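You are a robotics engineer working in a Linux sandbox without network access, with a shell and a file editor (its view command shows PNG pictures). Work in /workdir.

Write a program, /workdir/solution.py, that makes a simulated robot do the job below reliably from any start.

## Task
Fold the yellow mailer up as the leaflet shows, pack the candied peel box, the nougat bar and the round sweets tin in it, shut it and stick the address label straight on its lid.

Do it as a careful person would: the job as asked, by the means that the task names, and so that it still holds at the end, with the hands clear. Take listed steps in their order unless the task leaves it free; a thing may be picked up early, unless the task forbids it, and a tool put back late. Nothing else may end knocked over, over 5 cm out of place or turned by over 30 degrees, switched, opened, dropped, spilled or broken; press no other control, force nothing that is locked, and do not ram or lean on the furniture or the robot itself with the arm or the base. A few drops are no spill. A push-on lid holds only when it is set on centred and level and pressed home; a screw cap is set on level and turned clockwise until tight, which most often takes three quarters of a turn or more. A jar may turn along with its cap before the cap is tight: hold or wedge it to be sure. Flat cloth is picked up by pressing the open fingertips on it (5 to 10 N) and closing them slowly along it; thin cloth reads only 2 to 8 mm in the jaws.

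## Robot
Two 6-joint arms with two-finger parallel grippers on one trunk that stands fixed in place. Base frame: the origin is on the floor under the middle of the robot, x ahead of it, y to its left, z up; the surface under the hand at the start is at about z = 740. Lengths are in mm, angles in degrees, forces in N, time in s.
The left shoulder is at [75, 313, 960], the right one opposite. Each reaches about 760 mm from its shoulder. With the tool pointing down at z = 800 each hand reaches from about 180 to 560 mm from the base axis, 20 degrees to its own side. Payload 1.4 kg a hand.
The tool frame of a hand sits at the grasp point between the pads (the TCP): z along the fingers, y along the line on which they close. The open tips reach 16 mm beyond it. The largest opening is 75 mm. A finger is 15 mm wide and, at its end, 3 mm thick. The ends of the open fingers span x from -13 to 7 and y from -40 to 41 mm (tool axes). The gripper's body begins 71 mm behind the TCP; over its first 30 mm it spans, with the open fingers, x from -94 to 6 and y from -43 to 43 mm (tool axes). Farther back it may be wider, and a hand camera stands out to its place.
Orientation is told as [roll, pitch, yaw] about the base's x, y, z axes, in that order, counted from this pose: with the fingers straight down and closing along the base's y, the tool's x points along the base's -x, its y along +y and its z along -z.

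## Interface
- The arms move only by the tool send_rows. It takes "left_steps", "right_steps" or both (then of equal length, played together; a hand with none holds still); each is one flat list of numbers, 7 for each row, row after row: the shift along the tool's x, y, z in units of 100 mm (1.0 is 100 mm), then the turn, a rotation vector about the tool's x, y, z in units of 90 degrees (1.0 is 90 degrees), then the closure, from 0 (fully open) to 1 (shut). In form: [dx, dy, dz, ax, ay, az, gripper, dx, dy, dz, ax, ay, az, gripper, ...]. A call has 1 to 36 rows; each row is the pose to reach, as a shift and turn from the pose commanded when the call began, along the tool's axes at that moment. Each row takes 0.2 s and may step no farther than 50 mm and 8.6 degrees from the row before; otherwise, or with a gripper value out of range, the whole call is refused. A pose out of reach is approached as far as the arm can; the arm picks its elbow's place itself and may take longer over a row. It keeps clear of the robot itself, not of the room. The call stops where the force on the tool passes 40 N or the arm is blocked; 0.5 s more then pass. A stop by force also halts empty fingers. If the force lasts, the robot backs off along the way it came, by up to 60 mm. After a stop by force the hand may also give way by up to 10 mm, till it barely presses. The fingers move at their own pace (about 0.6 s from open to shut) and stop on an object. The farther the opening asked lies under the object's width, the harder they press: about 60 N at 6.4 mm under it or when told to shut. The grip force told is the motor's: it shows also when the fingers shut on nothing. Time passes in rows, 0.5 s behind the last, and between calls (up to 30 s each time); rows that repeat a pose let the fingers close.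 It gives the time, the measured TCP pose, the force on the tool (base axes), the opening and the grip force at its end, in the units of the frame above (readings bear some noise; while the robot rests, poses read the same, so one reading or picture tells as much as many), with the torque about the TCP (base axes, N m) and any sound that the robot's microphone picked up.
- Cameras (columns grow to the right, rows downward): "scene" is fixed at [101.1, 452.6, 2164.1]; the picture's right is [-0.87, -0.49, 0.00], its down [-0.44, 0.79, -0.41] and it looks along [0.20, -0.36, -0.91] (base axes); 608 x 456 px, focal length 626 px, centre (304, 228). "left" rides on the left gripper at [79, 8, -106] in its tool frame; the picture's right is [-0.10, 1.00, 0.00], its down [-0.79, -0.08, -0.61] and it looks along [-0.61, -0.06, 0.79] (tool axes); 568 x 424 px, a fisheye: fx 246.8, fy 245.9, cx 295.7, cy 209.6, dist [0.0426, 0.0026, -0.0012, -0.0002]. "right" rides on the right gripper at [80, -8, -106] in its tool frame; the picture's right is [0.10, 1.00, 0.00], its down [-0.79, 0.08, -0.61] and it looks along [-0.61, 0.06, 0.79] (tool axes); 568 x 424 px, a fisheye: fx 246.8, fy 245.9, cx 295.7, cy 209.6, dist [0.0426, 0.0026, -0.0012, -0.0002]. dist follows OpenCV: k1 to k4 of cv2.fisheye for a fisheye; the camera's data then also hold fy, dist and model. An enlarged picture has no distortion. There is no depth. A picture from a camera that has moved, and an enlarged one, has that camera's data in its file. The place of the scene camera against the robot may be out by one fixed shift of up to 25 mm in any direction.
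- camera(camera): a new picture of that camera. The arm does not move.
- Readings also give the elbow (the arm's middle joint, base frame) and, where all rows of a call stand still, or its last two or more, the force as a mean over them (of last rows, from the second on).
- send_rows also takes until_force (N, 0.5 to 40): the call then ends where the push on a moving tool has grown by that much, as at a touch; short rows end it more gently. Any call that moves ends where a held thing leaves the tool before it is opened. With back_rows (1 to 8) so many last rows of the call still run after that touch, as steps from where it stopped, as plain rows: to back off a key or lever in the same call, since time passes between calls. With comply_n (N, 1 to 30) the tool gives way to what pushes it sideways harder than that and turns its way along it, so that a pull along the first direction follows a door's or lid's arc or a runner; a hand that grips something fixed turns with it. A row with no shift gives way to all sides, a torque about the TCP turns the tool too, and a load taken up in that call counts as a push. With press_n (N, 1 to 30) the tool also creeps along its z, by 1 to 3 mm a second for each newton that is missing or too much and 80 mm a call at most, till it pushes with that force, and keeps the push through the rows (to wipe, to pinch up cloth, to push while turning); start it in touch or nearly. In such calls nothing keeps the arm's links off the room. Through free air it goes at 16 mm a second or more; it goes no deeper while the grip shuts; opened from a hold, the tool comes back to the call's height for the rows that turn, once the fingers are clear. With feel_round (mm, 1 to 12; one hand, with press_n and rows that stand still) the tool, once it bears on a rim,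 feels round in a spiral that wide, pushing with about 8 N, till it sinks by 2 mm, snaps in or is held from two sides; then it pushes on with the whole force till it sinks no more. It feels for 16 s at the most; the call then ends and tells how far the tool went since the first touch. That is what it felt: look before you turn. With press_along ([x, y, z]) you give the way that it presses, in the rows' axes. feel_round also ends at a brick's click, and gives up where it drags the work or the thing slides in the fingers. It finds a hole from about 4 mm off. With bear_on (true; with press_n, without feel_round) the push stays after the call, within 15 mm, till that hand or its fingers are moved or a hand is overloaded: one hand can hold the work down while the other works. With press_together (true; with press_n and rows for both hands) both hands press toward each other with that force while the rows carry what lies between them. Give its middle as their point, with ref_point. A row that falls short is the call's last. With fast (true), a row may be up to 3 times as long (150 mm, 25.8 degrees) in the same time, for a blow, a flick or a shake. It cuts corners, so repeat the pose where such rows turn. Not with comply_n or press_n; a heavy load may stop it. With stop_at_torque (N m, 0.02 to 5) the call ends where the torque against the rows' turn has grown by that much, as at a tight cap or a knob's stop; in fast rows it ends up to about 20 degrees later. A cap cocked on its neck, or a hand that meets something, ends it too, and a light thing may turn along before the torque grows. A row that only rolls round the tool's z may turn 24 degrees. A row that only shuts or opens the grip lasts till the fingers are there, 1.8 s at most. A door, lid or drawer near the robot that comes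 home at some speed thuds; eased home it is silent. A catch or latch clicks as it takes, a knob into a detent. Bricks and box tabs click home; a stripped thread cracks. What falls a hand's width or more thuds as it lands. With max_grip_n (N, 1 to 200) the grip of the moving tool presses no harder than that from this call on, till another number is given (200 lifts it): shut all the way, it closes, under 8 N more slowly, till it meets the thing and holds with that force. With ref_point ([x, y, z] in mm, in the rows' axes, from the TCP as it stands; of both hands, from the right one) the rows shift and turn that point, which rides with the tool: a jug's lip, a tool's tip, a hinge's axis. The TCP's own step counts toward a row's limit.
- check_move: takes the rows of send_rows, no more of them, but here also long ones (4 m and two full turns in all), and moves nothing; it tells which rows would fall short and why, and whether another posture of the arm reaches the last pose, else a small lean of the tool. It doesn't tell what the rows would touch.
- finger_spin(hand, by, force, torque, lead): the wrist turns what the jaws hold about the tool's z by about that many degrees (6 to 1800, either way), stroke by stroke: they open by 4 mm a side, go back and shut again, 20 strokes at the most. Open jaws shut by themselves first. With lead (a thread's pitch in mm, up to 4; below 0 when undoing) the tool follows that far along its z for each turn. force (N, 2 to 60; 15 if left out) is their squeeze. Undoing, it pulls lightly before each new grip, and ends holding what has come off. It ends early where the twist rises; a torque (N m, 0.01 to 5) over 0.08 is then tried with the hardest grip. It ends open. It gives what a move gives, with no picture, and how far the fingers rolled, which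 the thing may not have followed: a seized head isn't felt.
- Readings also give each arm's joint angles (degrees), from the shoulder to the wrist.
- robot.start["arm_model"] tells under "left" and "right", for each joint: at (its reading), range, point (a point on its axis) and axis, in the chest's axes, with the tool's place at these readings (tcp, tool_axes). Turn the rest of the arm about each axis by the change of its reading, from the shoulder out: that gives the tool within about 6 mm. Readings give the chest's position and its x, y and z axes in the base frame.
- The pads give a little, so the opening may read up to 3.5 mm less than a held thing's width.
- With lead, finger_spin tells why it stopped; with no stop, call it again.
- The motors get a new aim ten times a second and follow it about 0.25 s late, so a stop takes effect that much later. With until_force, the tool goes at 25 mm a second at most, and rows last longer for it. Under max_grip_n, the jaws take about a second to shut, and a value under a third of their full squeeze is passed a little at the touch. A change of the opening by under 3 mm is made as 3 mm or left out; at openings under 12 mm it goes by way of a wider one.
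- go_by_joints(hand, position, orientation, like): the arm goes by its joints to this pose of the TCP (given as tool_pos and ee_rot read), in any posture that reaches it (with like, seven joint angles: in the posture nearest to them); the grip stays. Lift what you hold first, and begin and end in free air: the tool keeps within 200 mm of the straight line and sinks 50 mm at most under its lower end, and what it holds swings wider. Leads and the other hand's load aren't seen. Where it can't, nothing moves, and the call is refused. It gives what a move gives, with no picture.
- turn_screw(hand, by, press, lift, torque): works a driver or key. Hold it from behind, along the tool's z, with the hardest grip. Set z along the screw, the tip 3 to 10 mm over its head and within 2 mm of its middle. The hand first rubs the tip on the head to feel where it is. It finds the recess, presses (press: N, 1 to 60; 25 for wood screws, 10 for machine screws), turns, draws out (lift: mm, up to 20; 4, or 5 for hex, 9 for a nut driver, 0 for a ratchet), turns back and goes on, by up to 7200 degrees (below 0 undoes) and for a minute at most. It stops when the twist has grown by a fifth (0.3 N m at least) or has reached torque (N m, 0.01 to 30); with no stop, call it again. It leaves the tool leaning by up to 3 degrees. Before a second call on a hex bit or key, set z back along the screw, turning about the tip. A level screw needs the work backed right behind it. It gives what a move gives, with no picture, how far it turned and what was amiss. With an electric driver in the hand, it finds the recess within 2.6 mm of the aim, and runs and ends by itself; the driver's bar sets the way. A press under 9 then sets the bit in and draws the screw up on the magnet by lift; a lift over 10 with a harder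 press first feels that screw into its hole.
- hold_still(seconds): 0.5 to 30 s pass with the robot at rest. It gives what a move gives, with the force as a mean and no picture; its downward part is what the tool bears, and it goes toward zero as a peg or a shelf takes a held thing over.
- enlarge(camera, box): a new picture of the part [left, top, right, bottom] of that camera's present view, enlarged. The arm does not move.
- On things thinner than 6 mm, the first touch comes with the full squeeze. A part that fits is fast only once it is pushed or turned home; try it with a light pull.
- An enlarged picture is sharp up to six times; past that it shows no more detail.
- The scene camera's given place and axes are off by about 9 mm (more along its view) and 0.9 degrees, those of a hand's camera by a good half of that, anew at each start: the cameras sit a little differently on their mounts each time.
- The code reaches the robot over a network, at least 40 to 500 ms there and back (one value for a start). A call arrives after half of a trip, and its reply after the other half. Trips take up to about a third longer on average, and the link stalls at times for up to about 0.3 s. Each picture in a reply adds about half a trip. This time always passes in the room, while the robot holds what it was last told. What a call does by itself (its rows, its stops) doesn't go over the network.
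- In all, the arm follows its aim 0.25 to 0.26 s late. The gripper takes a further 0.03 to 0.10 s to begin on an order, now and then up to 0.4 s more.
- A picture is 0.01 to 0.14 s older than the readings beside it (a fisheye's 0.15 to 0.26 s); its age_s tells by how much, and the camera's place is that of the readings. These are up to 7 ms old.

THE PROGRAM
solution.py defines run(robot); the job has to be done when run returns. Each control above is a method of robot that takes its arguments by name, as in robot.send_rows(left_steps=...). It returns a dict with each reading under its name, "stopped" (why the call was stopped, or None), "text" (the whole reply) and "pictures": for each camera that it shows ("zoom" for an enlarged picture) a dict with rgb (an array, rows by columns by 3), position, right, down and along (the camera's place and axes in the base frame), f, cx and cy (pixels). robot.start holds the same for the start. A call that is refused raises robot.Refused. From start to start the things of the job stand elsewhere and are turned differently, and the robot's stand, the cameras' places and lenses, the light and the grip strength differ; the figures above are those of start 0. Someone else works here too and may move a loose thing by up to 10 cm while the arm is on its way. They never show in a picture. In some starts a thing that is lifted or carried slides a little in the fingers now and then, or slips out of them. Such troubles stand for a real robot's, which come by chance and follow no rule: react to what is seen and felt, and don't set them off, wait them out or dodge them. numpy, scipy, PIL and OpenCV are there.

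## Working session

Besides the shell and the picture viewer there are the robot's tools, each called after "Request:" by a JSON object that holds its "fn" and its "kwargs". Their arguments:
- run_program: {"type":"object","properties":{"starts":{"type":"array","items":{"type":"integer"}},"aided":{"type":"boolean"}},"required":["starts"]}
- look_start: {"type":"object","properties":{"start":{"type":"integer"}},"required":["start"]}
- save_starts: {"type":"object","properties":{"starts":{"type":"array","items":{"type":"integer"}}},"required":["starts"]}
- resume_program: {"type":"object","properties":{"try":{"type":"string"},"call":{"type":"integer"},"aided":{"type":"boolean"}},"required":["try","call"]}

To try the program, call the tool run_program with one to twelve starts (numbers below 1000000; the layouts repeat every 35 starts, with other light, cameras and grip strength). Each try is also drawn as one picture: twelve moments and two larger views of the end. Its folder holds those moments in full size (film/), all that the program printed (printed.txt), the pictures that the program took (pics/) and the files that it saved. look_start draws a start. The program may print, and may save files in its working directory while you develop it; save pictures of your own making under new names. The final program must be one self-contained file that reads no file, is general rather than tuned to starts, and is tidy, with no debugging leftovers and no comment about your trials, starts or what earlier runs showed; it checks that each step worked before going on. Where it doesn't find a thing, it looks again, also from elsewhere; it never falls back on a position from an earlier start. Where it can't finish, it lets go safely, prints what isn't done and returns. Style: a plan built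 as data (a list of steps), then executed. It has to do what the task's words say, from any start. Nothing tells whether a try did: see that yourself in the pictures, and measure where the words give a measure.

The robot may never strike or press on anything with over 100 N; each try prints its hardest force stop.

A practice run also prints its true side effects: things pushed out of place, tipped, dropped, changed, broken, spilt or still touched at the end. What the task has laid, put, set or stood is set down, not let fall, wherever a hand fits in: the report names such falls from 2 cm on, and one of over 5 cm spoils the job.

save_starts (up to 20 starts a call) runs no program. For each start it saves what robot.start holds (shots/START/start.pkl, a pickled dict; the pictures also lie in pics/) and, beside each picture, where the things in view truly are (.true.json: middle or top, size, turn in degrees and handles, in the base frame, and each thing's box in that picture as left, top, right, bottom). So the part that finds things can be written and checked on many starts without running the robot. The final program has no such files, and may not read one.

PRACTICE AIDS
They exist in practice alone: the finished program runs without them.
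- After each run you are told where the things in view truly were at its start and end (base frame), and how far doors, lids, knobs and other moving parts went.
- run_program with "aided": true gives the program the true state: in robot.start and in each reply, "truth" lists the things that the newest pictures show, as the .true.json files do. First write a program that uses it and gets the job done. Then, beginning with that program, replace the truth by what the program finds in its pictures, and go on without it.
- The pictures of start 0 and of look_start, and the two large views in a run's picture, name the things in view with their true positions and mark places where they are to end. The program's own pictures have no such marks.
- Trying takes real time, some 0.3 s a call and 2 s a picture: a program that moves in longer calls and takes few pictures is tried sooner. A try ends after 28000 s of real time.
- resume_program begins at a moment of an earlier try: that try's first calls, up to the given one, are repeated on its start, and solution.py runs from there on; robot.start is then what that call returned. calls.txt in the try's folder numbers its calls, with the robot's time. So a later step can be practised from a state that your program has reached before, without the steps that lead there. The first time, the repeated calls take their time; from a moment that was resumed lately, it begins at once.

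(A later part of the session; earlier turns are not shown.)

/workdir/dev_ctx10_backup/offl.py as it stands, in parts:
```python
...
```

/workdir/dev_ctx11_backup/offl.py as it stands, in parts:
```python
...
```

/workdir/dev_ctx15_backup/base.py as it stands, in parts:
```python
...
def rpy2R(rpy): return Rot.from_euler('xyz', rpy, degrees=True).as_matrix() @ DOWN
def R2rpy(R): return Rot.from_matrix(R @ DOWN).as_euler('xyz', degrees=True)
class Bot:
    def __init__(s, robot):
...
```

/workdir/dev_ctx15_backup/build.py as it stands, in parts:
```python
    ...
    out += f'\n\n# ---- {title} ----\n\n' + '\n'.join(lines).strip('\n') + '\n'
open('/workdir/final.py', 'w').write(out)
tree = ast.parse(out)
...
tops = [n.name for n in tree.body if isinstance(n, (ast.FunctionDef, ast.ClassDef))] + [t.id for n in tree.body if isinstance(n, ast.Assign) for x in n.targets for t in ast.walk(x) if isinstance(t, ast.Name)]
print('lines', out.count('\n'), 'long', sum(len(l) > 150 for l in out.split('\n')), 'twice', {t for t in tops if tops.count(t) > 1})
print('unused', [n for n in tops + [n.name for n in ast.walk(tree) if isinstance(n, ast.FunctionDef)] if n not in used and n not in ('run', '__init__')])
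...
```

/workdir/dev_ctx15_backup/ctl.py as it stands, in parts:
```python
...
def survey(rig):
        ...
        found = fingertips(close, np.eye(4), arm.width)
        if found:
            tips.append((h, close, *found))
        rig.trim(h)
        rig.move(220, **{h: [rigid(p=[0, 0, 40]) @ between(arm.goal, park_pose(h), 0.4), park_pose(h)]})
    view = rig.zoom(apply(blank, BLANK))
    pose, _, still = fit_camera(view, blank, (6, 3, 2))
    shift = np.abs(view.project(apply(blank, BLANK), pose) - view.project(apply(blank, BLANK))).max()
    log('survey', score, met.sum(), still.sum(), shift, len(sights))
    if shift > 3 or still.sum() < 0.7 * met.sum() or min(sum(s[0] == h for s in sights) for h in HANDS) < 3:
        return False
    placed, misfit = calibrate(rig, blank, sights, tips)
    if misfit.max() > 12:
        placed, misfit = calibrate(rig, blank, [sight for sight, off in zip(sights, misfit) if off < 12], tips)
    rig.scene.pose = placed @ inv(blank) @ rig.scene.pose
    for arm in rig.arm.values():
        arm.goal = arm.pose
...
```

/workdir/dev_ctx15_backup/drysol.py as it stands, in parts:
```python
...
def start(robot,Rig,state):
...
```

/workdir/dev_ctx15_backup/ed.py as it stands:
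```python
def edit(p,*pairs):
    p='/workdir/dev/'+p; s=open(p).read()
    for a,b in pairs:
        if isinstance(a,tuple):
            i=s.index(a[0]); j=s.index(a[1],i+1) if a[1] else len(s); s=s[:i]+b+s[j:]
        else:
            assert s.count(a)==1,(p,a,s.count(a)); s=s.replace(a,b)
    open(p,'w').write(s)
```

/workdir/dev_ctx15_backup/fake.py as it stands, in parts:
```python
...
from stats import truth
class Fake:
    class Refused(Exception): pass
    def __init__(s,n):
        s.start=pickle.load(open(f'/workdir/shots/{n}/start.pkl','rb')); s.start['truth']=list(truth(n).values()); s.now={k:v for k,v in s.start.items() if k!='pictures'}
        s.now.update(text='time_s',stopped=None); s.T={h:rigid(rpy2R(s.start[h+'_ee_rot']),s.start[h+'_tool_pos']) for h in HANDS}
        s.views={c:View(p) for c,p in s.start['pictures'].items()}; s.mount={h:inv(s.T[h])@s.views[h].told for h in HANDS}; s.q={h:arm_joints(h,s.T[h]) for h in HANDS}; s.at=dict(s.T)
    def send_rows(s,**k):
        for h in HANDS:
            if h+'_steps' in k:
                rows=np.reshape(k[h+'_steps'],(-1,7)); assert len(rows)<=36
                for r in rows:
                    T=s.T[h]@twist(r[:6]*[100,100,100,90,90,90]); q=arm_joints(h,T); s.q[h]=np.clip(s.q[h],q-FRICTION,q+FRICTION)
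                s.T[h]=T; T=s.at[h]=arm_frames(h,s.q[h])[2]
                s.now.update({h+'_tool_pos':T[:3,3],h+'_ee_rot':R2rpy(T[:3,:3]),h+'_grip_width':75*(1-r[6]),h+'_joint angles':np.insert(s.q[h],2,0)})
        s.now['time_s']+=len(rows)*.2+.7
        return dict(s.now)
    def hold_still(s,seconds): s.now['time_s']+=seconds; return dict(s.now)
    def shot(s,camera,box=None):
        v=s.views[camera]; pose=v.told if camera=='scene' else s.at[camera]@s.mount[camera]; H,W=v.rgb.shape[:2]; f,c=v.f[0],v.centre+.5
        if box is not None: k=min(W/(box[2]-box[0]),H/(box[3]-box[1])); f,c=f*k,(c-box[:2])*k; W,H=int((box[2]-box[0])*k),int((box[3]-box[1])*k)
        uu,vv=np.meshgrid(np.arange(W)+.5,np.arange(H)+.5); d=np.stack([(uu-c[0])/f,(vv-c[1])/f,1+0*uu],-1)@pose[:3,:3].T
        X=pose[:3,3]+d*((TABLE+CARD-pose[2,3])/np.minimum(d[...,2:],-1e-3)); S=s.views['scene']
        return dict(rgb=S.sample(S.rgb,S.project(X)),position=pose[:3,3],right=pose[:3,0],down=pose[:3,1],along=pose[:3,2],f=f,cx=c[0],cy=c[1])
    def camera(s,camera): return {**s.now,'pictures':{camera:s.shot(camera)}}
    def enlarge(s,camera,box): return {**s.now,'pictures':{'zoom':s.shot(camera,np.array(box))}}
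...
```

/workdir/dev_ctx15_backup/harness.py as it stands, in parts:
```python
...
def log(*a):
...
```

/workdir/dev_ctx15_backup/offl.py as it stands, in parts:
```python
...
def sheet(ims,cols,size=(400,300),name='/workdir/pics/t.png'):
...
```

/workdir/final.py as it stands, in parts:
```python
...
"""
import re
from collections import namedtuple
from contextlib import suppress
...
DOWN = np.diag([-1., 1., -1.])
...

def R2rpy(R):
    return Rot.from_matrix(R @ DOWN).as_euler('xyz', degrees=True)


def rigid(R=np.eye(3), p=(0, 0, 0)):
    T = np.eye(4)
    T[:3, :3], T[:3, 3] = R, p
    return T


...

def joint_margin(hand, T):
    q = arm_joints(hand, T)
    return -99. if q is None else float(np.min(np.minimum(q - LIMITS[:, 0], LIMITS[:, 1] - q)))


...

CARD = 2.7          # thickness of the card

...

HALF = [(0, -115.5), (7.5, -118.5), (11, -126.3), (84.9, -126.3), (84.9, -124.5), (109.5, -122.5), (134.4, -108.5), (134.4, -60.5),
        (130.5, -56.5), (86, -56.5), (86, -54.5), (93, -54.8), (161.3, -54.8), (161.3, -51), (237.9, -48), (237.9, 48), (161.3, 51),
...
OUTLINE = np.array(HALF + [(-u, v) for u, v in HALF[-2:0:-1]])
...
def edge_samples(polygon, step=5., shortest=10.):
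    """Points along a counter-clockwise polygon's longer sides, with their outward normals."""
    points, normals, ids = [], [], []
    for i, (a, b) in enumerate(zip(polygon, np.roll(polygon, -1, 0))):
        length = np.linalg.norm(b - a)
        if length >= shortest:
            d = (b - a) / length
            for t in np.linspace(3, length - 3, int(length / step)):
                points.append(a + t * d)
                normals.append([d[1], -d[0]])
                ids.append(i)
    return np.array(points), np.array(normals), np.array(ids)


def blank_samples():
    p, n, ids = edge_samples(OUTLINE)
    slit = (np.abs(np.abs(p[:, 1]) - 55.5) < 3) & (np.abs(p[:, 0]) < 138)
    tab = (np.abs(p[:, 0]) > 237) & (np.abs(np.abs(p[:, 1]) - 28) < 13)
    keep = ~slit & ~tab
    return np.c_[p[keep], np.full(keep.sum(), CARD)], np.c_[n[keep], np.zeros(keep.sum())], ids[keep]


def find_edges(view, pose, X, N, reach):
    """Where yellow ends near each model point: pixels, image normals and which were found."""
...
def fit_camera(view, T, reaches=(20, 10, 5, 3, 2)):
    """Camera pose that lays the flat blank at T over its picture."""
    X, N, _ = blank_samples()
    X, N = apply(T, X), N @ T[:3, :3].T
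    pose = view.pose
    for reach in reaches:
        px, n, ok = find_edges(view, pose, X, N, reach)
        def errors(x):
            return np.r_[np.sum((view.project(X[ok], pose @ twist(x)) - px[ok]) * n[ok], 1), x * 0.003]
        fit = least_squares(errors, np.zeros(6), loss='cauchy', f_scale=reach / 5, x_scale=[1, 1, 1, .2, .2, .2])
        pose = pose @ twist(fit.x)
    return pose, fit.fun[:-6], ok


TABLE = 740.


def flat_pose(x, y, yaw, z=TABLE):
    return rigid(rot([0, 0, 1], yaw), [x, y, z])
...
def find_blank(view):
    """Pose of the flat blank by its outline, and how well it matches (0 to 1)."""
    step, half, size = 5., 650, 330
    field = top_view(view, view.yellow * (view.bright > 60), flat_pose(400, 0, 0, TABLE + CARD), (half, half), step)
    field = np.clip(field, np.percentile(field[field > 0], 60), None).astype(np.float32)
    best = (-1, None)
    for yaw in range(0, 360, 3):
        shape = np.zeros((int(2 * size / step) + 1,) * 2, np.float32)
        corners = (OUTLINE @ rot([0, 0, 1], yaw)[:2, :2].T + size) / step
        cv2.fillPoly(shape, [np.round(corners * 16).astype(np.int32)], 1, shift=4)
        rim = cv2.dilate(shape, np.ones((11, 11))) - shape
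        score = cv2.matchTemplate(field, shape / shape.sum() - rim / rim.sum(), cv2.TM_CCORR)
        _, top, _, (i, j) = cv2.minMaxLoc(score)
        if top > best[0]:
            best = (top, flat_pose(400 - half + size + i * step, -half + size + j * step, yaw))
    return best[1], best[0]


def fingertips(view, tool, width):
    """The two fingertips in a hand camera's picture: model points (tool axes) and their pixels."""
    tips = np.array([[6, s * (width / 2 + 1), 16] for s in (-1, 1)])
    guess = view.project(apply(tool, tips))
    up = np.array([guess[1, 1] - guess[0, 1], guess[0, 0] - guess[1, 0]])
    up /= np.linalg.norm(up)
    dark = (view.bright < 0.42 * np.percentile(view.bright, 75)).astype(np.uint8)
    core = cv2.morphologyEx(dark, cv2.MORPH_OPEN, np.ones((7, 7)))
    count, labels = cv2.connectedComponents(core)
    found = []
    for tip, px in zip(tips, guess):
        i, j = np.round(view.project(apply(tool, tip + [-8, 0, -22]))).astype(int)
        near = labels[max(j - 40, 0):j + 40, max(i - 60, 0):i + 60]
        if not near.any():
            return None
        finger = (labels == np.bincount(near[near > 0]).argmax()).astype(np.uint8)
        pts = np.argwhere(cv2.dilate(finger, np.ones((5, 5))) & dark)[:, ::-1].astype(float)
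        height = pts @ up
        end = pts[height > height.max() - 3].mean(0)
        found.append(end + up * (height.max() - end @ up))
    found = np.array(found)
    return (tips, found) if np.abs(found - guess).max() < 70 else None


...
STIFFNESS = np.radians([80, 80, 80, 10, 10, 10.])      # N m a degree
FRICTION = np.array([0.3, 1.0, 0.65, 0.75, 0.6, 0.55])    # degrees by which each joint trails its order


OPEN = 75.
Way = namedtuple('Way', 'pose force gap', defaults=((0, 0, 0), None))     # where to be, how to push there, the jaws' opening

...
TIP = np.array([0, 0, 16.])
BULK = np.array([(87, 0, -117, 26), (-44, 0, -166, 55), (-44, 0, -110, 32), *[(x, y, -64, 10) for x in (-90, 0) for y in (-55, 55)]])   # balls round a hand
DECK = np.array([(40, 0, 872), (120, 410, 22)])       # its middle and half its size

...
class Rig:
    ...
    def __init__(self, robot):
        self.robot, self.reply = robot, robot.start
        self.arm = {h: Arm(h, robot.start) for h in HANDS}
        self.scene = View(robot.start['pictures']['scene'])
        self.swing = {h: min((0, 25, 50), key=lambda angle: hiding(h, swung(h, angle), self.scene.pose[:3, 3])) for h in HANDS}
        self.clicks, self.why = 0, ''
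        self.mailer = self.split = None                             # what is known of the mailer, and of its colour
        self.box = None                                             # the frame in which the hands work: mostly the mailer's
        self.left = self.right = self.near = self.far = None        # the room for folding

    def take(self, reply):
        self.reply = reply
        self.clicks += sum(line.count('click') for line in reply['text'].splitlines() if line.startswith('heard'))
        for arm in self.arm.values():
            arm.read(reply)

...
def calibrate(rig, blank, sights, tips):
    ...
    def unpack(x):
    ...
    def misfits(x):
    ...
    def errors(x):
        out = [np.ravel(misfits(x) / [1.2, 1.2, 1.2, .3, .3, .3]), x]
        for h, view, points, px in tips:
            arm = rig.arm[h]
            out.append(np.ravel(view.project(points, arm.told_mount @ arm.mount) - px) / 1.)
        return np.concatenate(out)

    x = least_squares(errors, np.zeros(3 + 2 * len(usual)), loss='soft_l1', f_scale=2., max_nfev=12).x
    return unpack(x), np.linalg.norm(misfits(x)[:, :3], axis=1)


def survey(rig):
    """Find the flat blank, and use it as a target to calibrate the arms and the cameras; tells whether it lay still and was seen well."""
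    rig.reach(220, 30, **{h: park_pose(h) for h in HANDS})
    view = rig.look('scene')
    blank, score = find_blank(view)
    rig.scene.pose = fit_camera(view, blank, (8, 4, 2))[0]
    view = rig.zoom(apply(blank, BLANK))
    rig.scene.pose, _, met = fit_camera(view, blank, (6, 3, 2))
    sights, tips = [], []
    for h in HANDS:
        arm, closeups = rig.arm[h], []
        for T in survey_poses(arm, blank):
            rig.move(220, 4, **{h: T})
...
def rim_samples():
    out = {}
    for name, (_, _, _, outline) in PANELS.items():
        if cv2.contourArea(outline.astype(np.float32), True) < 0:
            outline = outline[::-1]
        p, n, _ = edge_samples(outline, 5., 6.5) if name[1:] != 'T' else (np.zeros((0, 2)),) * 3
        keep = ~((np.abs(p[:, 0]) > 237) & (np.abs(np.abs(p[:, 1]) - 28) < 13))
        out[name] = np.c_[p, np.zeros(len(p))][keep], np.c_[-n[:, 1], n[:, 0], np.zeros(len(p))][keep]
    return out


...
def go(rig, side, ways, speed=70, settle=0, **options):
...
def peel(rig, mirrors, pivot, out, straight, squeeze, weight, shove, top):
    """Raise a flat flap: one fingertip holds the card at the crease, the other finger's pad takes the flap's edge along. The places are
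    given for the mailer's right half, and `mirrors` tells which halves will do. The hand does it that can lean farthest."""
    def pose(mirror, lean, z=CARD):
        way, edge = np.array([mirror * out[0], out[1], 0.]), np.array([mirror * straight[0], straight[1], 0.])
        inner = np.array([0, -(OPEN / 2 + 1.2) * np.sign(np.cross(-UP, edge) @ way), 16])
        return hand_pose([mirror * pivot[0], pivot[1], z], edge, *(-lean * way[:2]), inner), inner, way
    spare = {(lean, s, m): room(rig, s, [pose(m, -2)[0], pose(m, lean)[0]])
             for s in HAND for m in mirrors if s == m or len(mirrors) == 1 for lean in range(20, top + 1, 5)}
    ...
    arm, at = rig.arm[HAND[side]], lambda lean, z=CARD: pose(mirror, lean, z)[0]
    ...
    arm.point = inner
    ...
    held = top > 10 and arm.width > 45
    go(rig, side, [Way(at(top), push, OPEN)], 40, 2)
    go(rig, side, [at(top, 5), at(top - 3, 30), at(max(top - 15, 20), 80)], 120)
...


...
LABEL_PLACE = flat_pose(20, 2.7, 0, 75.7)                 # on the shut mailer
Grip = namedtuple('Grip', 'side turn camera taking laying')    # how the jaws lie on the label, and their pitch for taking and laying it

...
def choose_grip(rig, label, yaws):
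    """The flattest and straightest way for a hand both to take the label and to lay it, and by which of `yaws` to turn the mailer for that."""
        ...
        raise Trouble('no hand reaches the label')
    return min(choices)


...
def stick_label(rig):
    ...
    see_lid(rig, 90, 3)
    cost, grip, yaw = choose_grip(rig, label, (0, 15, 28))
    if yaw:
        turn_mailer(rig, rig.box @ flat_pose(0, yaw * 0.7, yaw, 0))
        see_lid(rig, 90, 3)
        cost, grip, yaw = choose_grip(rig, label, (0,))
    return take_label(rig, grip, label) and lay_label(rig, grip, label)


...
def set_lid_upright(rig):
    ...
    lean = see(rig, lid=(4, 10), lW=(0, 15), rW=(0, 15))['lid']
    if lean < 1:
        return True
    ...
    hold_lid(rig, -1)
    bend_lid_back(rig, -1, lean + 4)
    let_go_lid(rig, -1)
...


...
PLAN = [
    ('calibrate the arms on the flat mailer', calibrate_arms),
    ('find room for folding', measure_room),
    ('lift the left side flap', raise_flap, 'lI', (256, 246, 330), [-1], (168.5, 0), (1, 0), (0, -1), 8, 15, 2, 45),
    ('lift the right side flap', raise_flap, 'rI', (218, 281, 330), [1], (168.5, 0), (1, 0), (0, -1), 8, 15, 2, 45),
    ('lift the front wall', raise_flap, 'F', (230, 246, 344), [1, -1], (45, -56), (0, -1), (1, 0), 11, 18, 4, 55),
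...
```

```bash
cd /workdir; grep -ln "R2rpy\|joint_margin" dev/*.py; python3 - <<'E'
import sys; sys.path.insert(0,'dev')
from ed import edit
edit('kin.py',(("def R2rpy","def rigid"),""),(("\n\ndef joint_margin",None),""))
edit('fake.py',("class Fake:","def R2rpy(R): return Rot.from_matrix(R @ DOWN).as_euler('xyz', degrees=True)\nclass Fake:"))
edit('vis.py',("    count, labels = cv2.connectedComponents(core)","    labels = cv2.connectedComponents(core)[1]"),("for tip, px in zip(tips, guess):","for tip in tips:"),
 ('"""Pose of the flat blank by its outline, and how well it matches (0 to 1)."""','"""Pose of the flat blank, by its outline."""'),("return best[1], best[0]","return best[1]"),
 ("TABLE = 740.\n\n\n",""),("CARD = 2.7          # thickness of the card","TABLE = 740.        # height of the table's top\nCARD = 2.7          # thickness of the card"),
 ("HALF = [","# The right half of the flat blank's outline, in u and v.\nHALF = ["),
 ("        px, n, ok = find_edges(view, pose, X, N, reach)\n","        px, n, ok = find_edges(view, pose, X, N, reach)\n\n"),
 (("    points, normals, ids = [], [], []","def blank_samples"),'''    points, normals = [], []
    for a, b in zip(polygon, np.roll(polygon, -1, 0)):
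        length = np.linalg.norm(b - a)
        if length >= shortest:
            d = (b - a) / length
            for t in np.linspace(3, length - 3, int(length / step)):
                points.append(a + t * d)
                normals.append([d[1], -d[0]])
    return np.array(points), np.array(normals)


'''),("p, n, ids = edge_samples(OUTLINE)","p, n = edge_samples(OUTLINE)"),(", ids[keep]",""),("X, N, _ = blank_samples()","X, N = blank_samples()"))
edit('mailer.py',("p, n, _ = edge_samples(outline, 5., 6.5) if name[1:] != 'T' else (np.zeros((0, 2)),) * 3","p, n = edge_samples(outline, 5., 6.5) if name[1:] != 'T' else (np.zeros((0, 2)),) * 2"))
edit('things.py',("p, n, _ = edge_samples","p, n = edge_samples"))
edit('ctl.py',("blank, score = find_blank(view)","blank = find_blank(view)"),("log('survey', score, ","log('survey', "),
 (("BULK = np.array","DECK ="),'''# Balls round a hand's camera, wrist and body: x, y and z in the tool's axes, and the radius.
BULK = np.array([(87, 0, -117, 26), (-44, 0, -166, 55), (-44, 0, -110, 32), *[(x, y, -64, 10) for x in (-90, 0) for y in (-55, 55)]])
'''),("# its middle and half its size","# the robot's deck: its middle and half its size"),
 ("Way = namedtuple('Way', 'pose force gap', defaults=((0, 0, 0), None))     # where to be, how to push there, the jaws' opening","# A waypoint: where to be, how to push there, and the jaws' opening.\nWay = namedtuple('Way', 'pose force gap', defaults=((0, 0, 0), None))"),
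 ("trails its order\n\n\nOPEN = 75.\n","trails its order\nOPEN = 75.\n\n"),
 ("    return unpack(x), np.linalg.norm(misfits(x)[:, :3], axis=1)","    return unpack(x), np.linalg.norm(misfits(x)[:, :3], axis=1)"))
edit('label.py',("    return min(choices)\n","    return min(choices)[1:]\n"),("    cost, grip, yaw = choose_grip(rig, label, (0, 15, 28))\n    log('grip', cost, grip, yaw)","    grip, yaw = choose_grip(rig, label, (0, 15, 28))\n    log('grip', grip, yaw)"),
 ("        cost, grip, yaw = choose_grip(rig, label, (0,))\n        log('grip', cost, grip, yaw)","        grip, _ = choose_grip(rig, label, (0,))"),
 ("Grip = namedtuple('Grip', 'side turn camera taking laying')    # how the jaws lie on the label, and their pitch for taking and laying it","\n# How the jaws lie on the label, and their pitch for taking it and for laying it.\nGrip = namedtuple('Grip', 'side turn camera taking laying')"))
edit('fold.py',("go(rig, side, [Way(at(top), push, OPEN)], 40, 2)","go(rig, side, [Way(at(top), 0.6 * push), Way(at(top), 0.6 * push, OPEN)], 40, 2)"))
edit('steps.py',("lean + 4)","lean + 7)"),("if lean < 1:","if lean < 0.5:"))
edit('build.py',("open('/workdir/final.py', 'w').write(out)","from wrap import wrap\nout = wrap(out)\nopen('/workdir/final.py', 'w').write(out)"),("len(l) > 150","len(l) > 120"))
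E
cat > dev/wrap.py <<'E'
"""Dev only: breaks long lines."""
import ast, io, tokenize, textwrap
W = 120
def breaks(src, row):
    """Candidate break columns on this row: (cost, column, indent)."""
    stack, out, prev = [], [], None
    for t in tokenize.generate_tokens(io.StringIO(src).readline):
        if t.start[0] > row: break
        if t.start[0] == row and prev is not None and prev.end[0] == row and t.type not in (tokenize.NL, tokenize.NEWLINE, tokenize.COMMENT):
            kind = (0 if t.string == 'for' else 4 if t.string in ('if', 'else', 'and', 'or') else 8 if prev.string == ',' else
                    20 if t.string in ('+', '-') and t.start[1] > prev.end[1] and (prev.type != tokenize.OP or prev.string in ')]') and prev.string != 'return' else
                    28 if t.string in ('@', '*', '/') and t.start[1] > prev.end[1] else None)
            if kind is not None: out.append((kind + 26 * len(stack), t.start[1], stack[-1] if stack else None))
        if t.type == tokenize.OP and t.string in '([{': stack.append(t.end[1])
        if t.type == tokenize.OP and t.string in ')]}': stack.pop()
        prev = t
    return out
def wrap(src):
    tree, lines, i = ast.parse(src), src.split('\n'), 0
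    for node in sorted((n for n in ast.walk(tree) if isinstance(n, (ast.FunctionDef, ast.ClassDef)) and ast.get_docstring(n)), key=lambda n: -n.lineno):
        d = node.body[0]; pad = ' ' * d.col_offset
        lines[d.lineno - 1:d.end_lineno] = textwrap.wrap('"""' + ' '.join(ast.get_docstring(node).split()) + '"""', W, initial_indent=pad, subsequent_indent=pad, break_on_hyphens=False)
    before = ast.dump(ast.parse('\n'.join(lines)))
    while i < len(lines):
        l = lines[i]
        if len(l) > W:
            if l.startswith('#'):
                j = i
                while lines[j].startswith('#'): j += 1
                lines[i:j] = textwrap.wrap(' '.join(x[2:] for x in lines[i:j]), W, initial_indent='# ', subsequent_indent='# '); continue
            src = '\n'.join(lines); cands = breaks(src, i + 1)
            stmt = [n for n in ast.walk(ast.parse(src)) if isinstance(n, (ast.Return, ast.Assign, ast.If)) and n.lineno == i + 1]
            value = stmt and (stmt[0].test if isinstance(stmt[0], ast.If) else stmt[0].value)
            if isinstance(value, ast.Lambda): value = value.body
            scored = []
            for cost, col, ind in cands:
                outer = ind is None
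                if outer:
                    if not value or col <= value.col_offset or value.end_lineno != i + 1: continue
                    ind, cost = value.col_offset + 1, cost + 8
                if col + outer <= W + 1 and col > ind + 4:
                    rest = ind + len(l) - col + outer
                    scored.append((cost + 40 * (rest > W) + abs(col - rest) / 10, col, ind, outer))
            if not scored: print('cannot wrap', i + 1, l[:60]); i += 1; continue
            _, col, ind, outer = min(scored)
            if outer: l = l[:value.col_offset] + '(' + l[value.col_offset:value.end_col_offset] + ')' + l[value.end_col_offset:]; col += 1
            j = i + 1
            while len(lines[j]) - len(lines[j].lstrip()) > col: lines[j] = lines[j][col - ind:]; j += 1
            lines[i:i + 1] = [l[:col].rstrip(), ' ' * ind + l[col:]]
        i += 1
    assert ast.dump(ast.parse('\n'.join(lines))) == before
    return '\n'.join(lines)
E
python3 dev/build.py; awk 'length>120{print NR": "$0}' final.py; seq 0 3 | xargs -P 8 -n 1 python3 dev/dryall.py 2 40 | cut -c1-100
```

```text
dev/base.py
dev/fake.py
dev/kin.py
cannot wrap 3 The job is the list PLAN at the end of this file. Each step 
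cannot wrap 4 Places on the mailer are told in its own frame: u to the rig
cannot wrap 417         self.box = None                                     
lines 2201 long 3 twice set()
unused []
unknown set()
3: The job is the list PLAN at the end of this file. Each step tells whether it worked, and is tried again where it did not.
4: Places on the mailer are told in its own frame: u to the right, v away from the robot and z up, from the middle of its base.
417:         self.box = None                                             # the frame in which the hands work: mostly the mailer's
1 568 1053s grip Grip(side=1, turn=-30, camera=1, taking=48, laying=36) 0 | [30] feeder=7@take_label
3 578 1054s grip Grip(side=1, turn=15, camera=1, taking=48, laying=36) 0
2 558 1067s [4] mr=7@peel:159 | grip Grip(side=1, turn=15, camera=-1, taking=36, laying=36) 28
0 609 1069s [4] mr=7@peel:159 | grip Grip(side=1, turn=15, camera=-1, taking=30, laying=36) 28
```

```bash
cd /workdir; python3 - <<'E'
import sys; sys.path.insert(0,'dev')
from ed import edit
edit('build.py',(("The job is the list","\"\"\"\nimport re"),'''The job is the list PLAN at the end of this file. Each step tells whether it worked, and is tried again if not.
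Places on the mailer are told in its own frame, from the middle of its base: u to the right, v away from the robot
and z up. `side` is 1 for the right hand or half, and -1 for the left. Lengths are in mm, angles in degrees and
forces in N. The mailer's panels are F and B (front and back wall), lid and tuck, and after l or r for their side:
fe and be (front and back ear), O, T and I (a side wall's outer part, top and inner part) and W (the lid's wing).
'''))
edit('ctl.py',(("        self.mailer = self.split = None","    def take"),'''        self.mailer = self.split = None                         # what is known of the mailer, and of its colour
        self.box = None                                         # the frame in which the hands work: mostly the mailer's
        self.left = self.right = self.near = self.far = None    # the room for folding

'''))
E
python3 dev/build.py; cp final.py solution.py; python3 dev/fake.py 0 2>&1 | head -5 | cut -c1-300; grep -n "note\|log(\|debug\|save(\|truth\|open(" final.py; sed -n '/^def slide(/,/^def polar/p' final.py
```

```text
lines 2203 long 0 twice set()
unused []
unknown set()
Could not lift the left side flap: the flat mailer does not slide to its place. Not done: lift the left side flap; lift the right side flap; lift the front wall; lift the back wall; fold the back wall up; make room at the front wall; fold the front wall up; hold the base down; fold the left front ea
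survey 0.37021076679229736 53 60 1.1436492494654544 11
misfit [  2.  22.   3.   3.   7. 201.   8.   3.   5.   1.   6.] 0
== 0 calibrate the arms on the flat mailer call 45 t=74.10000000000001 box=435,34,-83,t0
48 THING find scene board 0.17 398,382,749,-107 | 438,418,740-749,y-106,t0
901:    green = np.log(view.sample(view.rgb[..., 1].astype(np.float32),
947:    r, g, b = np.moveaxis(np.log(np.asarray(rgb, np.float32) + 20), -1, 0)
def slide(rig, path, at, push):
    """Slide the mailer through these poses between the shut fingers of both hands. `at(side, off, z)` is a hand's pose
    `off` the mailer and `z` higher, and `push(side)` its push."""
    both = lambda ways: {hand: placed(rig, ways(side)) for side, hand in HAND.items()}
    for arm in rig.arm.values():
        arm.point = TIP
    rig.reach(220, 45, **{hand: [Way(P, gap=0) for P in rig.route(hand, rig.box @ at(side, 9, 90))]
                          for side, hand in HAND.items()})
    rig.reach(110, 2.5, **both(lambda side: [at(side, 7, 18)]))
    rig.move(28, 1,
             **both(lambda side: [at(side, 7, 0), Way(at(side, 7, 0), push(side) * UP),
                                  Way(at(side, 0, 0), push(side))]))
    paths = {}
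    for side, hand in HAND.items():
        poses = [T @ at(side, 0, 0) for T in (rig.box, between(rig.box, path[0], 0.2), *path)]
        ahead = np.diff([T[:3, 3] for T in poses], axis=0)
        paths[hand] = [Way(T, (T @ inv(at(side, 0, 0)))[:3, :3] @ push(side)
                           + (0.3 - 0.3 * push(side)[2]) * d / max(np.linalg.norm(d), 2))
                       for T, d in zip(poses[1:], ahead)]
    rig.move(45, 2, **paths)
    rig.box = rig.mailer.pose = path[-1]
    rig.move(1, 3, **both(lambda side: [Way(at(side, 0, 0.8), push(side) * [0.4, 0.4, 0])]))
    rig.move(90, **both(lambda side: [at(side, 5, 1), at(side, 12, 40), at(side, 12, 100)]))
    park(rig, 1, -1)


def within(value, low, high):
    return np.clip(value, low, high) if low < high else (low + high) / 2


def slide_blank(rig, target):
    """Slide the flat blank by two of its inner corners, and keep it within the room for folding on the way."""
    low = min(rig.right + 8, apply(target, BLANK)[:, 1].min())
    far, high = np.maximum([rig.far, rig.left - 8], apply(target, BLANK).max(0)[:2])
    path = [moved(T, min(far - x.max(), 0), within(0, low - y.min(), high - y.max()))
            for T in (between(rig.box, target, t) for t in (0.05, 0.25, 0.5, 0.75, 1))
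            for x, y, _ in [apply(T, BLANK).T]]
    corner = lambda way: (lambda side, off,
                          z: hand_pose([side * (143.5 + off), way * side * (57.5 + off), z], [side, 0, 0]))
    way = max((1, -1), key=lambda way: min(12, *(rig.arm[HAND[side]].margin(T @ corner(way)(side, 9, z))
                                                 for side in HAND for z in (0, 90)
                                                 for T in (rig.box, target)))
              - way * untwist(inv(rig.box) @ target)[5] / 100)
    slide(rig, path, corner(way), lambda side: np.array([-side * 2.2, -way * side * 1.2, -3]))


def peel(rig, mirrors, pivot, out, straight, squeeze, weight, shove, top):
    """Raise a flat flap: one fingertip holds the card at the crease, the other finger's pad takes the flap's edge
    along. The places are given for the mailer's right half, and `mirrors` tells which halves will do. The hand does it
    that can lean farthest."""
    def pose(mirror, lean, z=CARD):
        way, edge = np.array([mirror * out[0], out[1], 0.]), np.array([mirror * straight[0], straight[1], 0.])
        inner = np.array([0, -(OPEN / 2 + 1.2) * np.sign(np.cross(-UP, edge) @ way), 16])
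        return hand_pose([mirror * pivot[0], pivot[1], z], edge, *(-lean * way[:2]), inner), inner, way
    spare = {(lean, s, m): room(rig, s, [pose(m, -2)[0], pose(m, lean)[0]])
             for s in HAND for m in mirrors if s == m or len(mirrors) == 1 for lean in range(20, top + 1, 5)}
    top, side, mirror = max(spare, key=lambda how: how[0] + 100 * min(spare[how] - 7, 0)
                            + spare[how] / 100 + 6 * how[1] * how[2])
    arm, at = rig.arm[HAND[side]], lambda lean, z=CARD: pose(mirror, lean, z)[0]
    _, inner, way = pose(mirror, 0)
    push = -weight * UP - shove * way
    arm.point = inner * [1, 0.4, 1]
    travel(rig, side, [moved(at(5, 90), *-35 * way), moved(at(0, 45), *-20 * way)], OPEN)
    rig.reach(90, 1, **{arm.hand: rig.box @ at(-2, 22)})
    go(rig, side, [Way(at(-2), -2 * UP), Way(at(-2), 0.7 * push)], 30, 1)
    go(rig, side, [Way(at(-2), push, 0)], 30, 4, max_grip_n=squeeze)
    arm.point = inner
    for lean in (-0.5, 1, 3):       # slowly, for the outer finger only gets to the edge once it comes free of the table
        go(rig, side, [Way(at(lean), push)], 6, 1)
    top = top if arm.width > 55 else 10
    go(rig, side, [Way(at(lean), push) for lean in np.linspace(5, top, 6)], 45, 2 if top > 45 else 25)
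    held = top > 10 and arm.width > 45
    go(rig, side, [Way(at(top), 0.6 * push), Way(at(top), 0.6 * push, OPEN)], 40, 2)
    go(rig, side, [at(top, 5), at(top - 3, 30), at(max(top - 15, 20), 80)], 120)
    park(rig, side)
    return held


def polar(angle, r):
```

Request:
{"fn": "run_program", "kwargs": {"starts": [39,43,51,54]}}

```text
start 39: the program ran to its end; ended at 166 s after 98 calls; force stops 0; side effects: none; picture: runs/081_start39/film.png
truly, at the start (base frame, mm): yellow mailer middle [312.0, 138.0, 741.0], turned -106.0 degrees; candied peel box middle [298.0, 523.0, 757.0], turned -96.0 degrees; yellow mailer inside top [316.0, 137.0, 743.0], turned -106.0 degrees; nougat bar middle [378.0, 520.0, 757.0], turned -89.0 degrees; round sweets tin middle [219.0, 526.0, 757.0], turned -92.0 degrees; address label middle [332.0, -235.0, 815.0], turned -85.0 degrees; yellow mailer right outer wall middle [278.0, 18.0, 741.0], turned to -0.0 degrees (shut 90.0, open 0.0); yellow mailer right wall top middle [267.0, -20.0, 741.0], turned to 0.0 degrees (shut 90.0, open 0.0); yellow mailer right front ear middle [197.0, 58.0, 741.0], turned to -0.0 degrees (shut 90.0, open 0.0); yellow mailer right inner wall middle [256.0, -58.0, 741.0], turned to 0.0 degrees (shut 90.0, open 0.0); yellow mailer right back ear middle [368.0, 9.0, 741.0], turned to 0.0 degrees (shut 90.0, open 0.0); order board middle [298.0, 523.0, 744.0], turned -92.0 degrees; yellow mailer front wall middle [226.0, 163.0, 741.0], turned to 0.0 degrees (shut 90.0, open 0.0); yellow mailer back wall middle [400.0, 113.0, 741.0], turned to -0.0 degrees (shut 90.0, open 0.0); yellow mailer right lid wing middle [456.0, -11.0, 741.0], turned to 0.0 degrees (shut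 90.0, open 0.0); yellow mailer lid middle [485.0, 89.0, 741.0], turned to -0.0 degrees (shut 90.0, open 0.0)
truly, at the end (base frame, mm): yellow mailer middle [312.0, 138.0, 741.0], turned -106.0 degrees; candied peel box middle [298.0, 523.0, 757.0], turned -96.0 degrees; yellow mailer inside top [316.0, 137.0, 743.0], turned -106.0 degrees; nougat bar middle [378.0, 520.0, 757.0], turned -89.0 degrees; round sweets tin middle [219.0, 526.0, 757.0], turned -92.0 degrees; address label middle [332.0, -235.0, 815.0], turned -85.0 degrees; order board middle [298.0, 523.0, 744.0], turned -92.0 degrees; yellow mailer left inner wall middle [369.0, 335.0, 741.0], turned to 0.0 degrees (shut 90.0, open 0.0); yellow mailer left front ear middle [257.0, 268.0, 741.0], turned to -0.0 degrees (shut 90.0, open 0.0); yellow mailer left wall top middle [358.0, 297.0, 741.0], turned to 0.0 degrees (shut 90.0, open 0.0); yellow mailer left outer wall middle [347.0, 259.0, 741.0], turned to -0.0 degrees (shut 90.0, open 0.0); label feeder middle [375.0, -231.0, 777.0], turned -85.0 degrees; yellow mailer front wall middle [226.0, 163.0, 741.0], turned to 0.0 degrees (shut 90.0, open 0.0); yellow mailer left back ear middle [428.0, 219.0, 741.0], turned to 0.0 degrees (shut 90.0, open 0.0); lemon-print tea towel middle [630.0, 428.0, 763.0], its own corners [[583.0, 539.0, 741.0], [635.0, 480.0, 741.0], [747.0, 386.0, 741.0], [560.0, 473.0, 741.0]], 19% lying open
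truly, parts that move: yellow mailer right outer wall turns from 90 (shut) to 0 (open) degrees: -0 at the start, -0 to -0 on the way, -0 at the end; yellow mailer right wall top turns from 90 (shut) to 0 (open) degrees: 0 at the start, 0 to 0 on the way, 0 at the end; yellow mailer right front ear turns from 90 (shut) to 0 (open) degrees: -0 at the start, -0 to -0 on the way, -0 at the end; yellow mailer right inner wall turns from 90 (shut) to 0 (open) degrees: 0 at the start, 0 to 0 on the way, 0 at the end; yellow mailer right back ear turns from 90 (shut) to 0 (open) degrees: 0 at the start, 0 to 0 on the way, 0 at the end; yellow mailer front wall turns from 90 (shut) to 0 (open) degrees: 0 at the start, 0 to 0 on the way, 0 at the end; yellow mailer back wall turns from 90 (shut) to 0 (open) degrees: -0 at the start, -0 to -0 on the way, -0 at the end; yellow mailer right lid wing turns from 90 (shut) to 0 (open) degrees: 0 at the start, 0 to 0 on the way, 0 at the end
Could not find room for folding: the board is not to be seen. Not done: find room for folding; lift the left side flap; lift the right side flap; lift the front wall; lift the back wall; fold the back wall up; make room at the front wall; fold the front wall up; hold the base down; fold the left front ear in; fold the left back ear in; set the walls upright; roll and lock the left side wall; fold the right front ear in; fold the right back ear in; roll and lock the right side wall; set the lid upright; pack the round sweets tin; pack the candied peel box; pack the nougat bar; hold the lid upright; fold the tuck flap in; fold the lid's right wing in; hold the front wall; let go of the lid; fold the lid's left wing in; let go of the front wall; tuck the lid in; press the lid home; lay the address label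 on the lid; press the label down

start 43: the program ran to its end; ended at 1285 s after 559 calls; force stops 0; side effects: none; picture: runs/081_start43/film.png
truly, at the start (base frame, mm): yellow mailer middle [415.0, -6.0, 741.0], turned -105.0 degrees; candied peel box middle [537.0, 341.0, 757.0], turned -136.0 degrees; yellow mailer inside top [419.0, -8.0, 743.0], turned -105.0 degrees; nougat bar middle [596.0, 287.0, 757.0], turned -129.0 degrees; round sweets tin middle [478.0, 394.0, 757.0], turned -132.0 degrees; address label middle [448.0, -450.0, 815.0], turned -55.0 degrees; label feeder middle [483.0, -425.0, 777.0], turned -55.0 degrees; yellow mailer right inner wall middle [361.0, -203.0, 741.0], turned to 0.0 degrees (shut 90.0, open 0.0); yellow mailer right wall top middle [371.0, -165.0, 741.0], turned to 0.0 degrees (shut 90.0, open 0.0); yellow mailer right outer wall middle [382.0, -127.0, 741.0], turned to -0.0 degrees (shut 90.0, open 0.0); order board middle [537.0, 341.0, 744.0], turned -132.0 degrees; yellow mailer right front ear middle [300.0, -88.0, 741.0], turned to -0.0 degrees (shut 90.0, open 0.0); yellow mailer right back ear middle [472.0, -135.0, 741.0], turned to 0.0 degrees (shut 90.0, open 0.0)
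truly, at the end (base frame, mm): nougat bar middle [397.0, -2.0, 768.0], turned 114.0 degrees; address label middle [411.0, -23.0, 814.0], turned -67.0 degrees; label feeder middle [483.0, -425.0, 777.0], turned -55.0 degrees; order board middle [537.0, 341.0, 744.0], turned -132.0 degrees; yellow mailer left wall top middle [365.0, 74.0, 815.0], turned to 88.6 degrees (shut 90.0, open 0.0); yellow mailer left outer wall middle [364.0, 77.0, 778.0], turned to 89.6 degrees (shut 90.0, open 0.0)
truly, parts that move: yellow mailer right inner wall turns from 90 (shut) to 0 (open) degrees: 0 at the start, 0 to 131.3 on the way, 89.4 at the end; yellow mailer right wall top turns from 90 (shut) to 0 (open) degrees: 0 at the start, -0.6 to 90.4 on the way, 90 at the end; yellow mailer right outer wall turns from 90 (shut) to 0 (open) degrees: -0 at the start, -0.1 to 90.4 on the way, 89.6 at the end; yellow mailer right front ear turns from 90 (shut) to 0 (open) degrees: -0 at the start, -5.5 to 162.6 on the way, 89.9 at the end; yellow mailer right back ear turns from 90 (shut) to 0 (open) degrees: 0 at the start, -9.2 to 164.8 on the way, 90 at the end; yellow mailer left inner wall turns from 90 (shut) to 0 (open) degrees: 0 at the start, 0 to 127.2 on the way, 90.8 at the end; yellow mailer left front ear turns from 90 (shut) to 0 (open) degrees: -0 at the start, -5.5 to 161 on the way, 89.6 at the end; yellow mailer left outer wall turns from 90 (shut) to 0 (open) degrees: -0 at the start, -0.1 to 91 on the way, 89.6 at the end
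The mailer is folded, packed, shut and labelled.

start 51: the program ran to its end; ended at 1260 s after 628 calls; force stops 0; side effects: none; picture: runs/081_start51/film.png
truly, at the start (base frame, mm): yellow mailer middle [357.0, 28.0, 741.0], turned -124.0 degrees; candied peel box middle [391.0, 392.0, 757.0], turned -80.0 degrees; yellow mailer inside top [361.0, 26.0, 743.0], turned -124.0 degrees; nougat bar middle [469.0, 412.0, 757.0], turned -73.0 degrees; round sweets tin middle [313.0, 373.0, 757.0], turned -76.0 degrees; address label middle [276.0, -376.0, 815.0], turned -100.0 degrees; label feeder middle [319.0, -384.0, 777.0], turned -100.0 degrees; yellow mailer left front ear middle [344.0, 168.0, 741.0], turned to -0.0 degrees (shut 90.0, open 0.0); order board middle [391.0, 392.0, 744.0], turned -76.0 degrees; yellow mailer right inner wall middle [243.0, -142.0, 741.0], turned to 0.0 degrees (shut 90.0, open 0.0); yellow mailer right lid wing middle [448.0, -158.0, 741.0], turned to 0.0 degrees (shut 90.0, open 0.0); yellow mailer front wall middle [282.0, 78.0, 741.0], turned to 0.0 degrees (shut 90.0, open 0.0); yellow mailer left wall top middle [449.0, 165.0, 741.0], turned to 0.0 degrees (shut 90.0, open 0.0); yellow mailer left inner wall middle [471.0, 197.0, 741.0], turned to 0.0 degrees (shut 90.0, open 0.0); yellow mailer left outer wall middle [427.0, 132.0, 741.0], turned to -0.0 degrees (shut 90.0, open 0.0); yellow mailer right wall top middle [265.0, -109.0, 741.0], turned to 0.0 degrees (shut 90.0, open 0.0)
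truly, at the end (base frame, mm): yellow mailer middle [398.0, 22.0, 741.0], turned -91.0 degrees; address label middle [276.0, -376.0, 815.0], turned -100.0 degrees; label feeder middle [319.0, -384.0, 777.0], turned -100.0 degrees; order board middle [391.0, 392.0, 744.0], turned -76.0 degrees; yellow mailer right wall top middle [396.0, -63.0, 815.0], turned to 89.3 degrees (shut 90.0, open 0.0); yellow mailer left wall top middle [399.0, 107.0, 815.0], turned to 87.8 degrees (shut 90.0, open 0.0); yellow mailer right outer wall middle [396.0, -66.0, 778.0], turned to 89.6 degrees (shut 90.0, open 0.0); yellow mailer left front ear middle [369.0, 108.0, 777.0], turned to 89.5 degrees (shut 90.0, open 0.0); yellow mailer right inner wall middle [396.0, -59.0, 779.0], turned to 90.1 degrees (shut 90.0, open 0.0); yellow mailer right lid wing middle [398.0, -55.0, 785.0], turned to 89.2 degrees (shut 90.0, open 0.0); blue t-shirt middle [641.0, -350.0, 776.0], its own corners (two of the hem, then the upper outer ends) [[562.0, -355.0, 745.0], [634.0, -347.0, 745.0], [690.0, -449.0, 745.0], [586.0, -274.0, 745.0]], the middle of its top edge [725.0, -373.0, 749.0], 20% lying open; yellow mailer left outer wall middle [399.0, 111.0, 778.0], turned to 89.6 degrees (shut 90.0, open 0.0); t-shirt basket middle [638.0, -360.0, 775.0], turned -90.0 degrees
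truly, parts that move: yellow mailer left front ear turns from 90 (shut) to 0 (open) degrees: -0 at the start, -7.8 to 162.1 on the way, 89.5 at the end; yellow mailer right inner wall turns from 90 (shut) to 0 (open) degrees: 0 at the start, 0 to 131.2 on the way, 90.1 at the end; yellow mailer right lid wing turns from 90 (shut) to 0 (open) degrees: 0 at the start, 0 to 150.7 on the way, 89.2 at the end; yellow mailer front wall turns from 90 (shut) to 0 (open) degrees: 0 at the start, 0 to 140.3 on the way, 89.3 at the end; yellow mailer left wall top turns from 90 (shut) to 0 (open) degrees: 0 at the start, -0.4 to 90.2 on the way, 87.8 at the end; yellow mailer left inner wall turns from 90 (shut) to 0 (open) degrees: 0 at the start, 0 to 125.2 on the way, 91.6 at the end; yellow mailer left outer wall turns from 90 (shut) to 0 (open) degrees: -0 at the start, -0 to 90.4 on the way, 89.6 at the end; yellow mailer right wall top turns from 90 (shut) to 0 (open) degrees: 0 at the start, -0.5 to 90.5 on the way, 89.3 at the end
Could not lay the address label on the lid: it did not work in 4 tries. Not done: lay the address label on the lid; press the label down

start 54: the program ran to its end; ended at 1120 s after 560 calls; force stops 0; side effects: none; picture: runs/081_start54/film.png
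truly, at the start (base frame, mm): yellow mailer middle [382.0, -4.0, 741.0], turned -62.0 degrees; candied peel box middle [371.0, 425.0, 757.0], turned 115.0 degrees; yellow mailer inside top [386.0, -3.0, 743.0], turned -62.0 degrees; nougat bar middle [301.0, 386.0, 757.0], turned 122.0 degrees; round sweets tin middle [441.0, 464.0, 757.0], turned 119.0 degrees; address label middle [437.0, -338.0, 815.0], turned -95.0 degrees; yellow mailer front wall middle [302.0, -46.0, 741.0], turned to 0.0 degrees (shut 90.0, open 0.0); yellow mailer left front ear middle [253.0, 51.0, 741.0], turned to -0.0 degrees (shut 90.0, open 0.0); order board middle [371.0, 425.0, 744.0], turned 119.0 degrees; yellow mailer left outer wall middle [324.0, 106.0, 741.0], turned to -0.0 degrees (shut 90.0, open 0.0); yellow mailer left wall top middle [306.0, 142.0, 741.0], turned to 0.0 degrees (shut 90.0, open 0.0); yellow mailer right front ear middle [354.0, -142.0, 741.0], turned to -0.0 degrees (shut 90.0, open 0.0); yellow mailer left inner wall middle [288.0, 177.0, 741.0], turned to 0.0 degrees (shut 90.0, open 0.0); yellow mailer back wall middle [463.0, 38.0, 741.0], turned to -0.0 degrees (shut 90.0, open 0.0); yellow mailer right outer wall middle [440.0, -115.0, 741.0], turned to -0.0 degrees (shut 90.0, open 0.0); yellow mailer left back ear middle [411.0, 133.0, 741.0], turned to 0.0 degrees (shut 90.0, open 0.0)
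truly, at the end (base frame, mm): yellow mailer middle [395.0, 23.0, 741.0], turned -88.0 degrees; nougat bar middle [388.0, 27.0, 768.0], turned 92.0 degrees; address label middle [402.0, 2.0, 814.0], turned -89.0 degrees; order board middle [371.0, 425.0, 744.0], turned 119.0 degrees; label feeder middle [480.0, -342.0, 777.0], turned -95.0 degrees; yellow mailer left wall top middle [392.0, 108.0, 815.0], turned to 88.7 degrees (shut 90.0, open 0.0)
truly, parts that move: yellow mailer front wall turns from 90 (shut) to 0 (open) degrees: 0 at the start, 0 to 139.7 on the way, 89.3 at the end; yellow mailer left front ear turns from 90 (shut) to 0 (open) degrees: -0 at the start, -6.7 to 165.3 on the way, 89.5 at the end; yellow mailer left outer wall turns from 90 (shut) to 0 (open) degrees: -0 at the start, -0 to 90.8 on the way, 89.6 at the end; yellow mailer left wall top turns from 90 (shut) to 0 (open) degrees: 0 at the start, -0.3 to 91.3 on the way, 88.7 at the end; yellow mailer right front ear turns from 90 (shut) to 0 (open) degrees: -0 at the start, -6.7 to 162.4 on the way, 89.5 at the end; yellow mailer left inner wall turns from 90 (shut) to 0 (open) degrees: 0 at the start, 0 to 124.1 on the way, 90.8 at the end; yellow mailer back wall turns from 90 (shut) to 0 (open) degrees: -0 at the start, -0 to 138.4 on the way, 91 at the end; yellow mailer right outer wall turns from 90 (shut) to 0 (open) degrees: -0 at the start, -0.1 to 90.4 on the way, 89.6 at the end
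The mailer is folded, packed, shut and labelled.
```

```bash
cd /workdir; ls runs/081_start39/pics/*.png | xargs -n1 basename | tr '\n' ' '; echo; ls runs/081_start51/pics/*.png | xargs -n1 basename | tail -28 | tr '\n' ' '; python3 - <<'E'
import sys,glob; sys.path.insert(0,'dev')
from offl import *
a=sorted(glob.glob('runs/081_start39/pics/*.png'))[-5:]; b=sorted(glob.glob('runs/081_start51/pics/*.png'))[-7:]
print(a,b)
sheet([np.array(Image.open(f).convert('RGB')) for f in a+b],4,(380,285))
E
```

```text
000_left.png 000_right.png 000_scene.png 002_scene.png 003_zoom.png 005_left.png 006_zoom.png 009_left.png 010_zoom.png 012_left.png 013_zoom.png 016_left.png 020_right.png 021_zoom.png 024_right.png 025_zoom.png 027_right.png 028_zoom.png 031_right.png 034_right.png 037_zoom.png 038_zoom.png 040_zoom.png 043_zoom.png 045_left.png 048_left.png 059_zoom.png 061_zoom.png 064_zoom.png 066_left.png 069_left.png 079_zoom.png 082_zoom.png 085_zoom.png 087_left.png 090_left.png 100_zoom.png 102_zoom.png 105_zoom.png 107_left.png 110_left.png 
507_zoom.png 529_zoom.png 544_zoom.png 557_zoom.png 573_zoom.png 580_zoom.png 614_zoom.png 617_zoom.png 621_zoom.png 624_zoom.png 629_zoom.png 632_zoom.png 640_left.png 643_zoom.png 644_zoom.png 646_zoom.png 647_zoom.png 651_right.png 654_zoom.png 655_zoom.png 657_zoom.png 658_zoom.png 663_right.png 666_zoom.png 667_zoom.png 670_zoom.png 671_zoom.png 676_right.png ['runs/081_start39/pics/100_zoom.png', 'runs/081_start39/pics/102_zoom.png', 'runs/081_start39/pics/105_zoom.png', 'runs/081_start39/pics/107_left.png', 'runs/081_start39/pics/110_left.png'] ['runs/081_start51/pics/658_zoom.png', 'runs/081_start51/pics/663_right.png', 'runs/081_start51/pics/666_zoom.png', 'runs/081_start51/pics/667_zoom.png', 'runs/081_start51/pics/670_zoom.png',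 'runs/081_start51/pics/671_zoom.png', 'runs/081_start51/pics/676_right.png']
```

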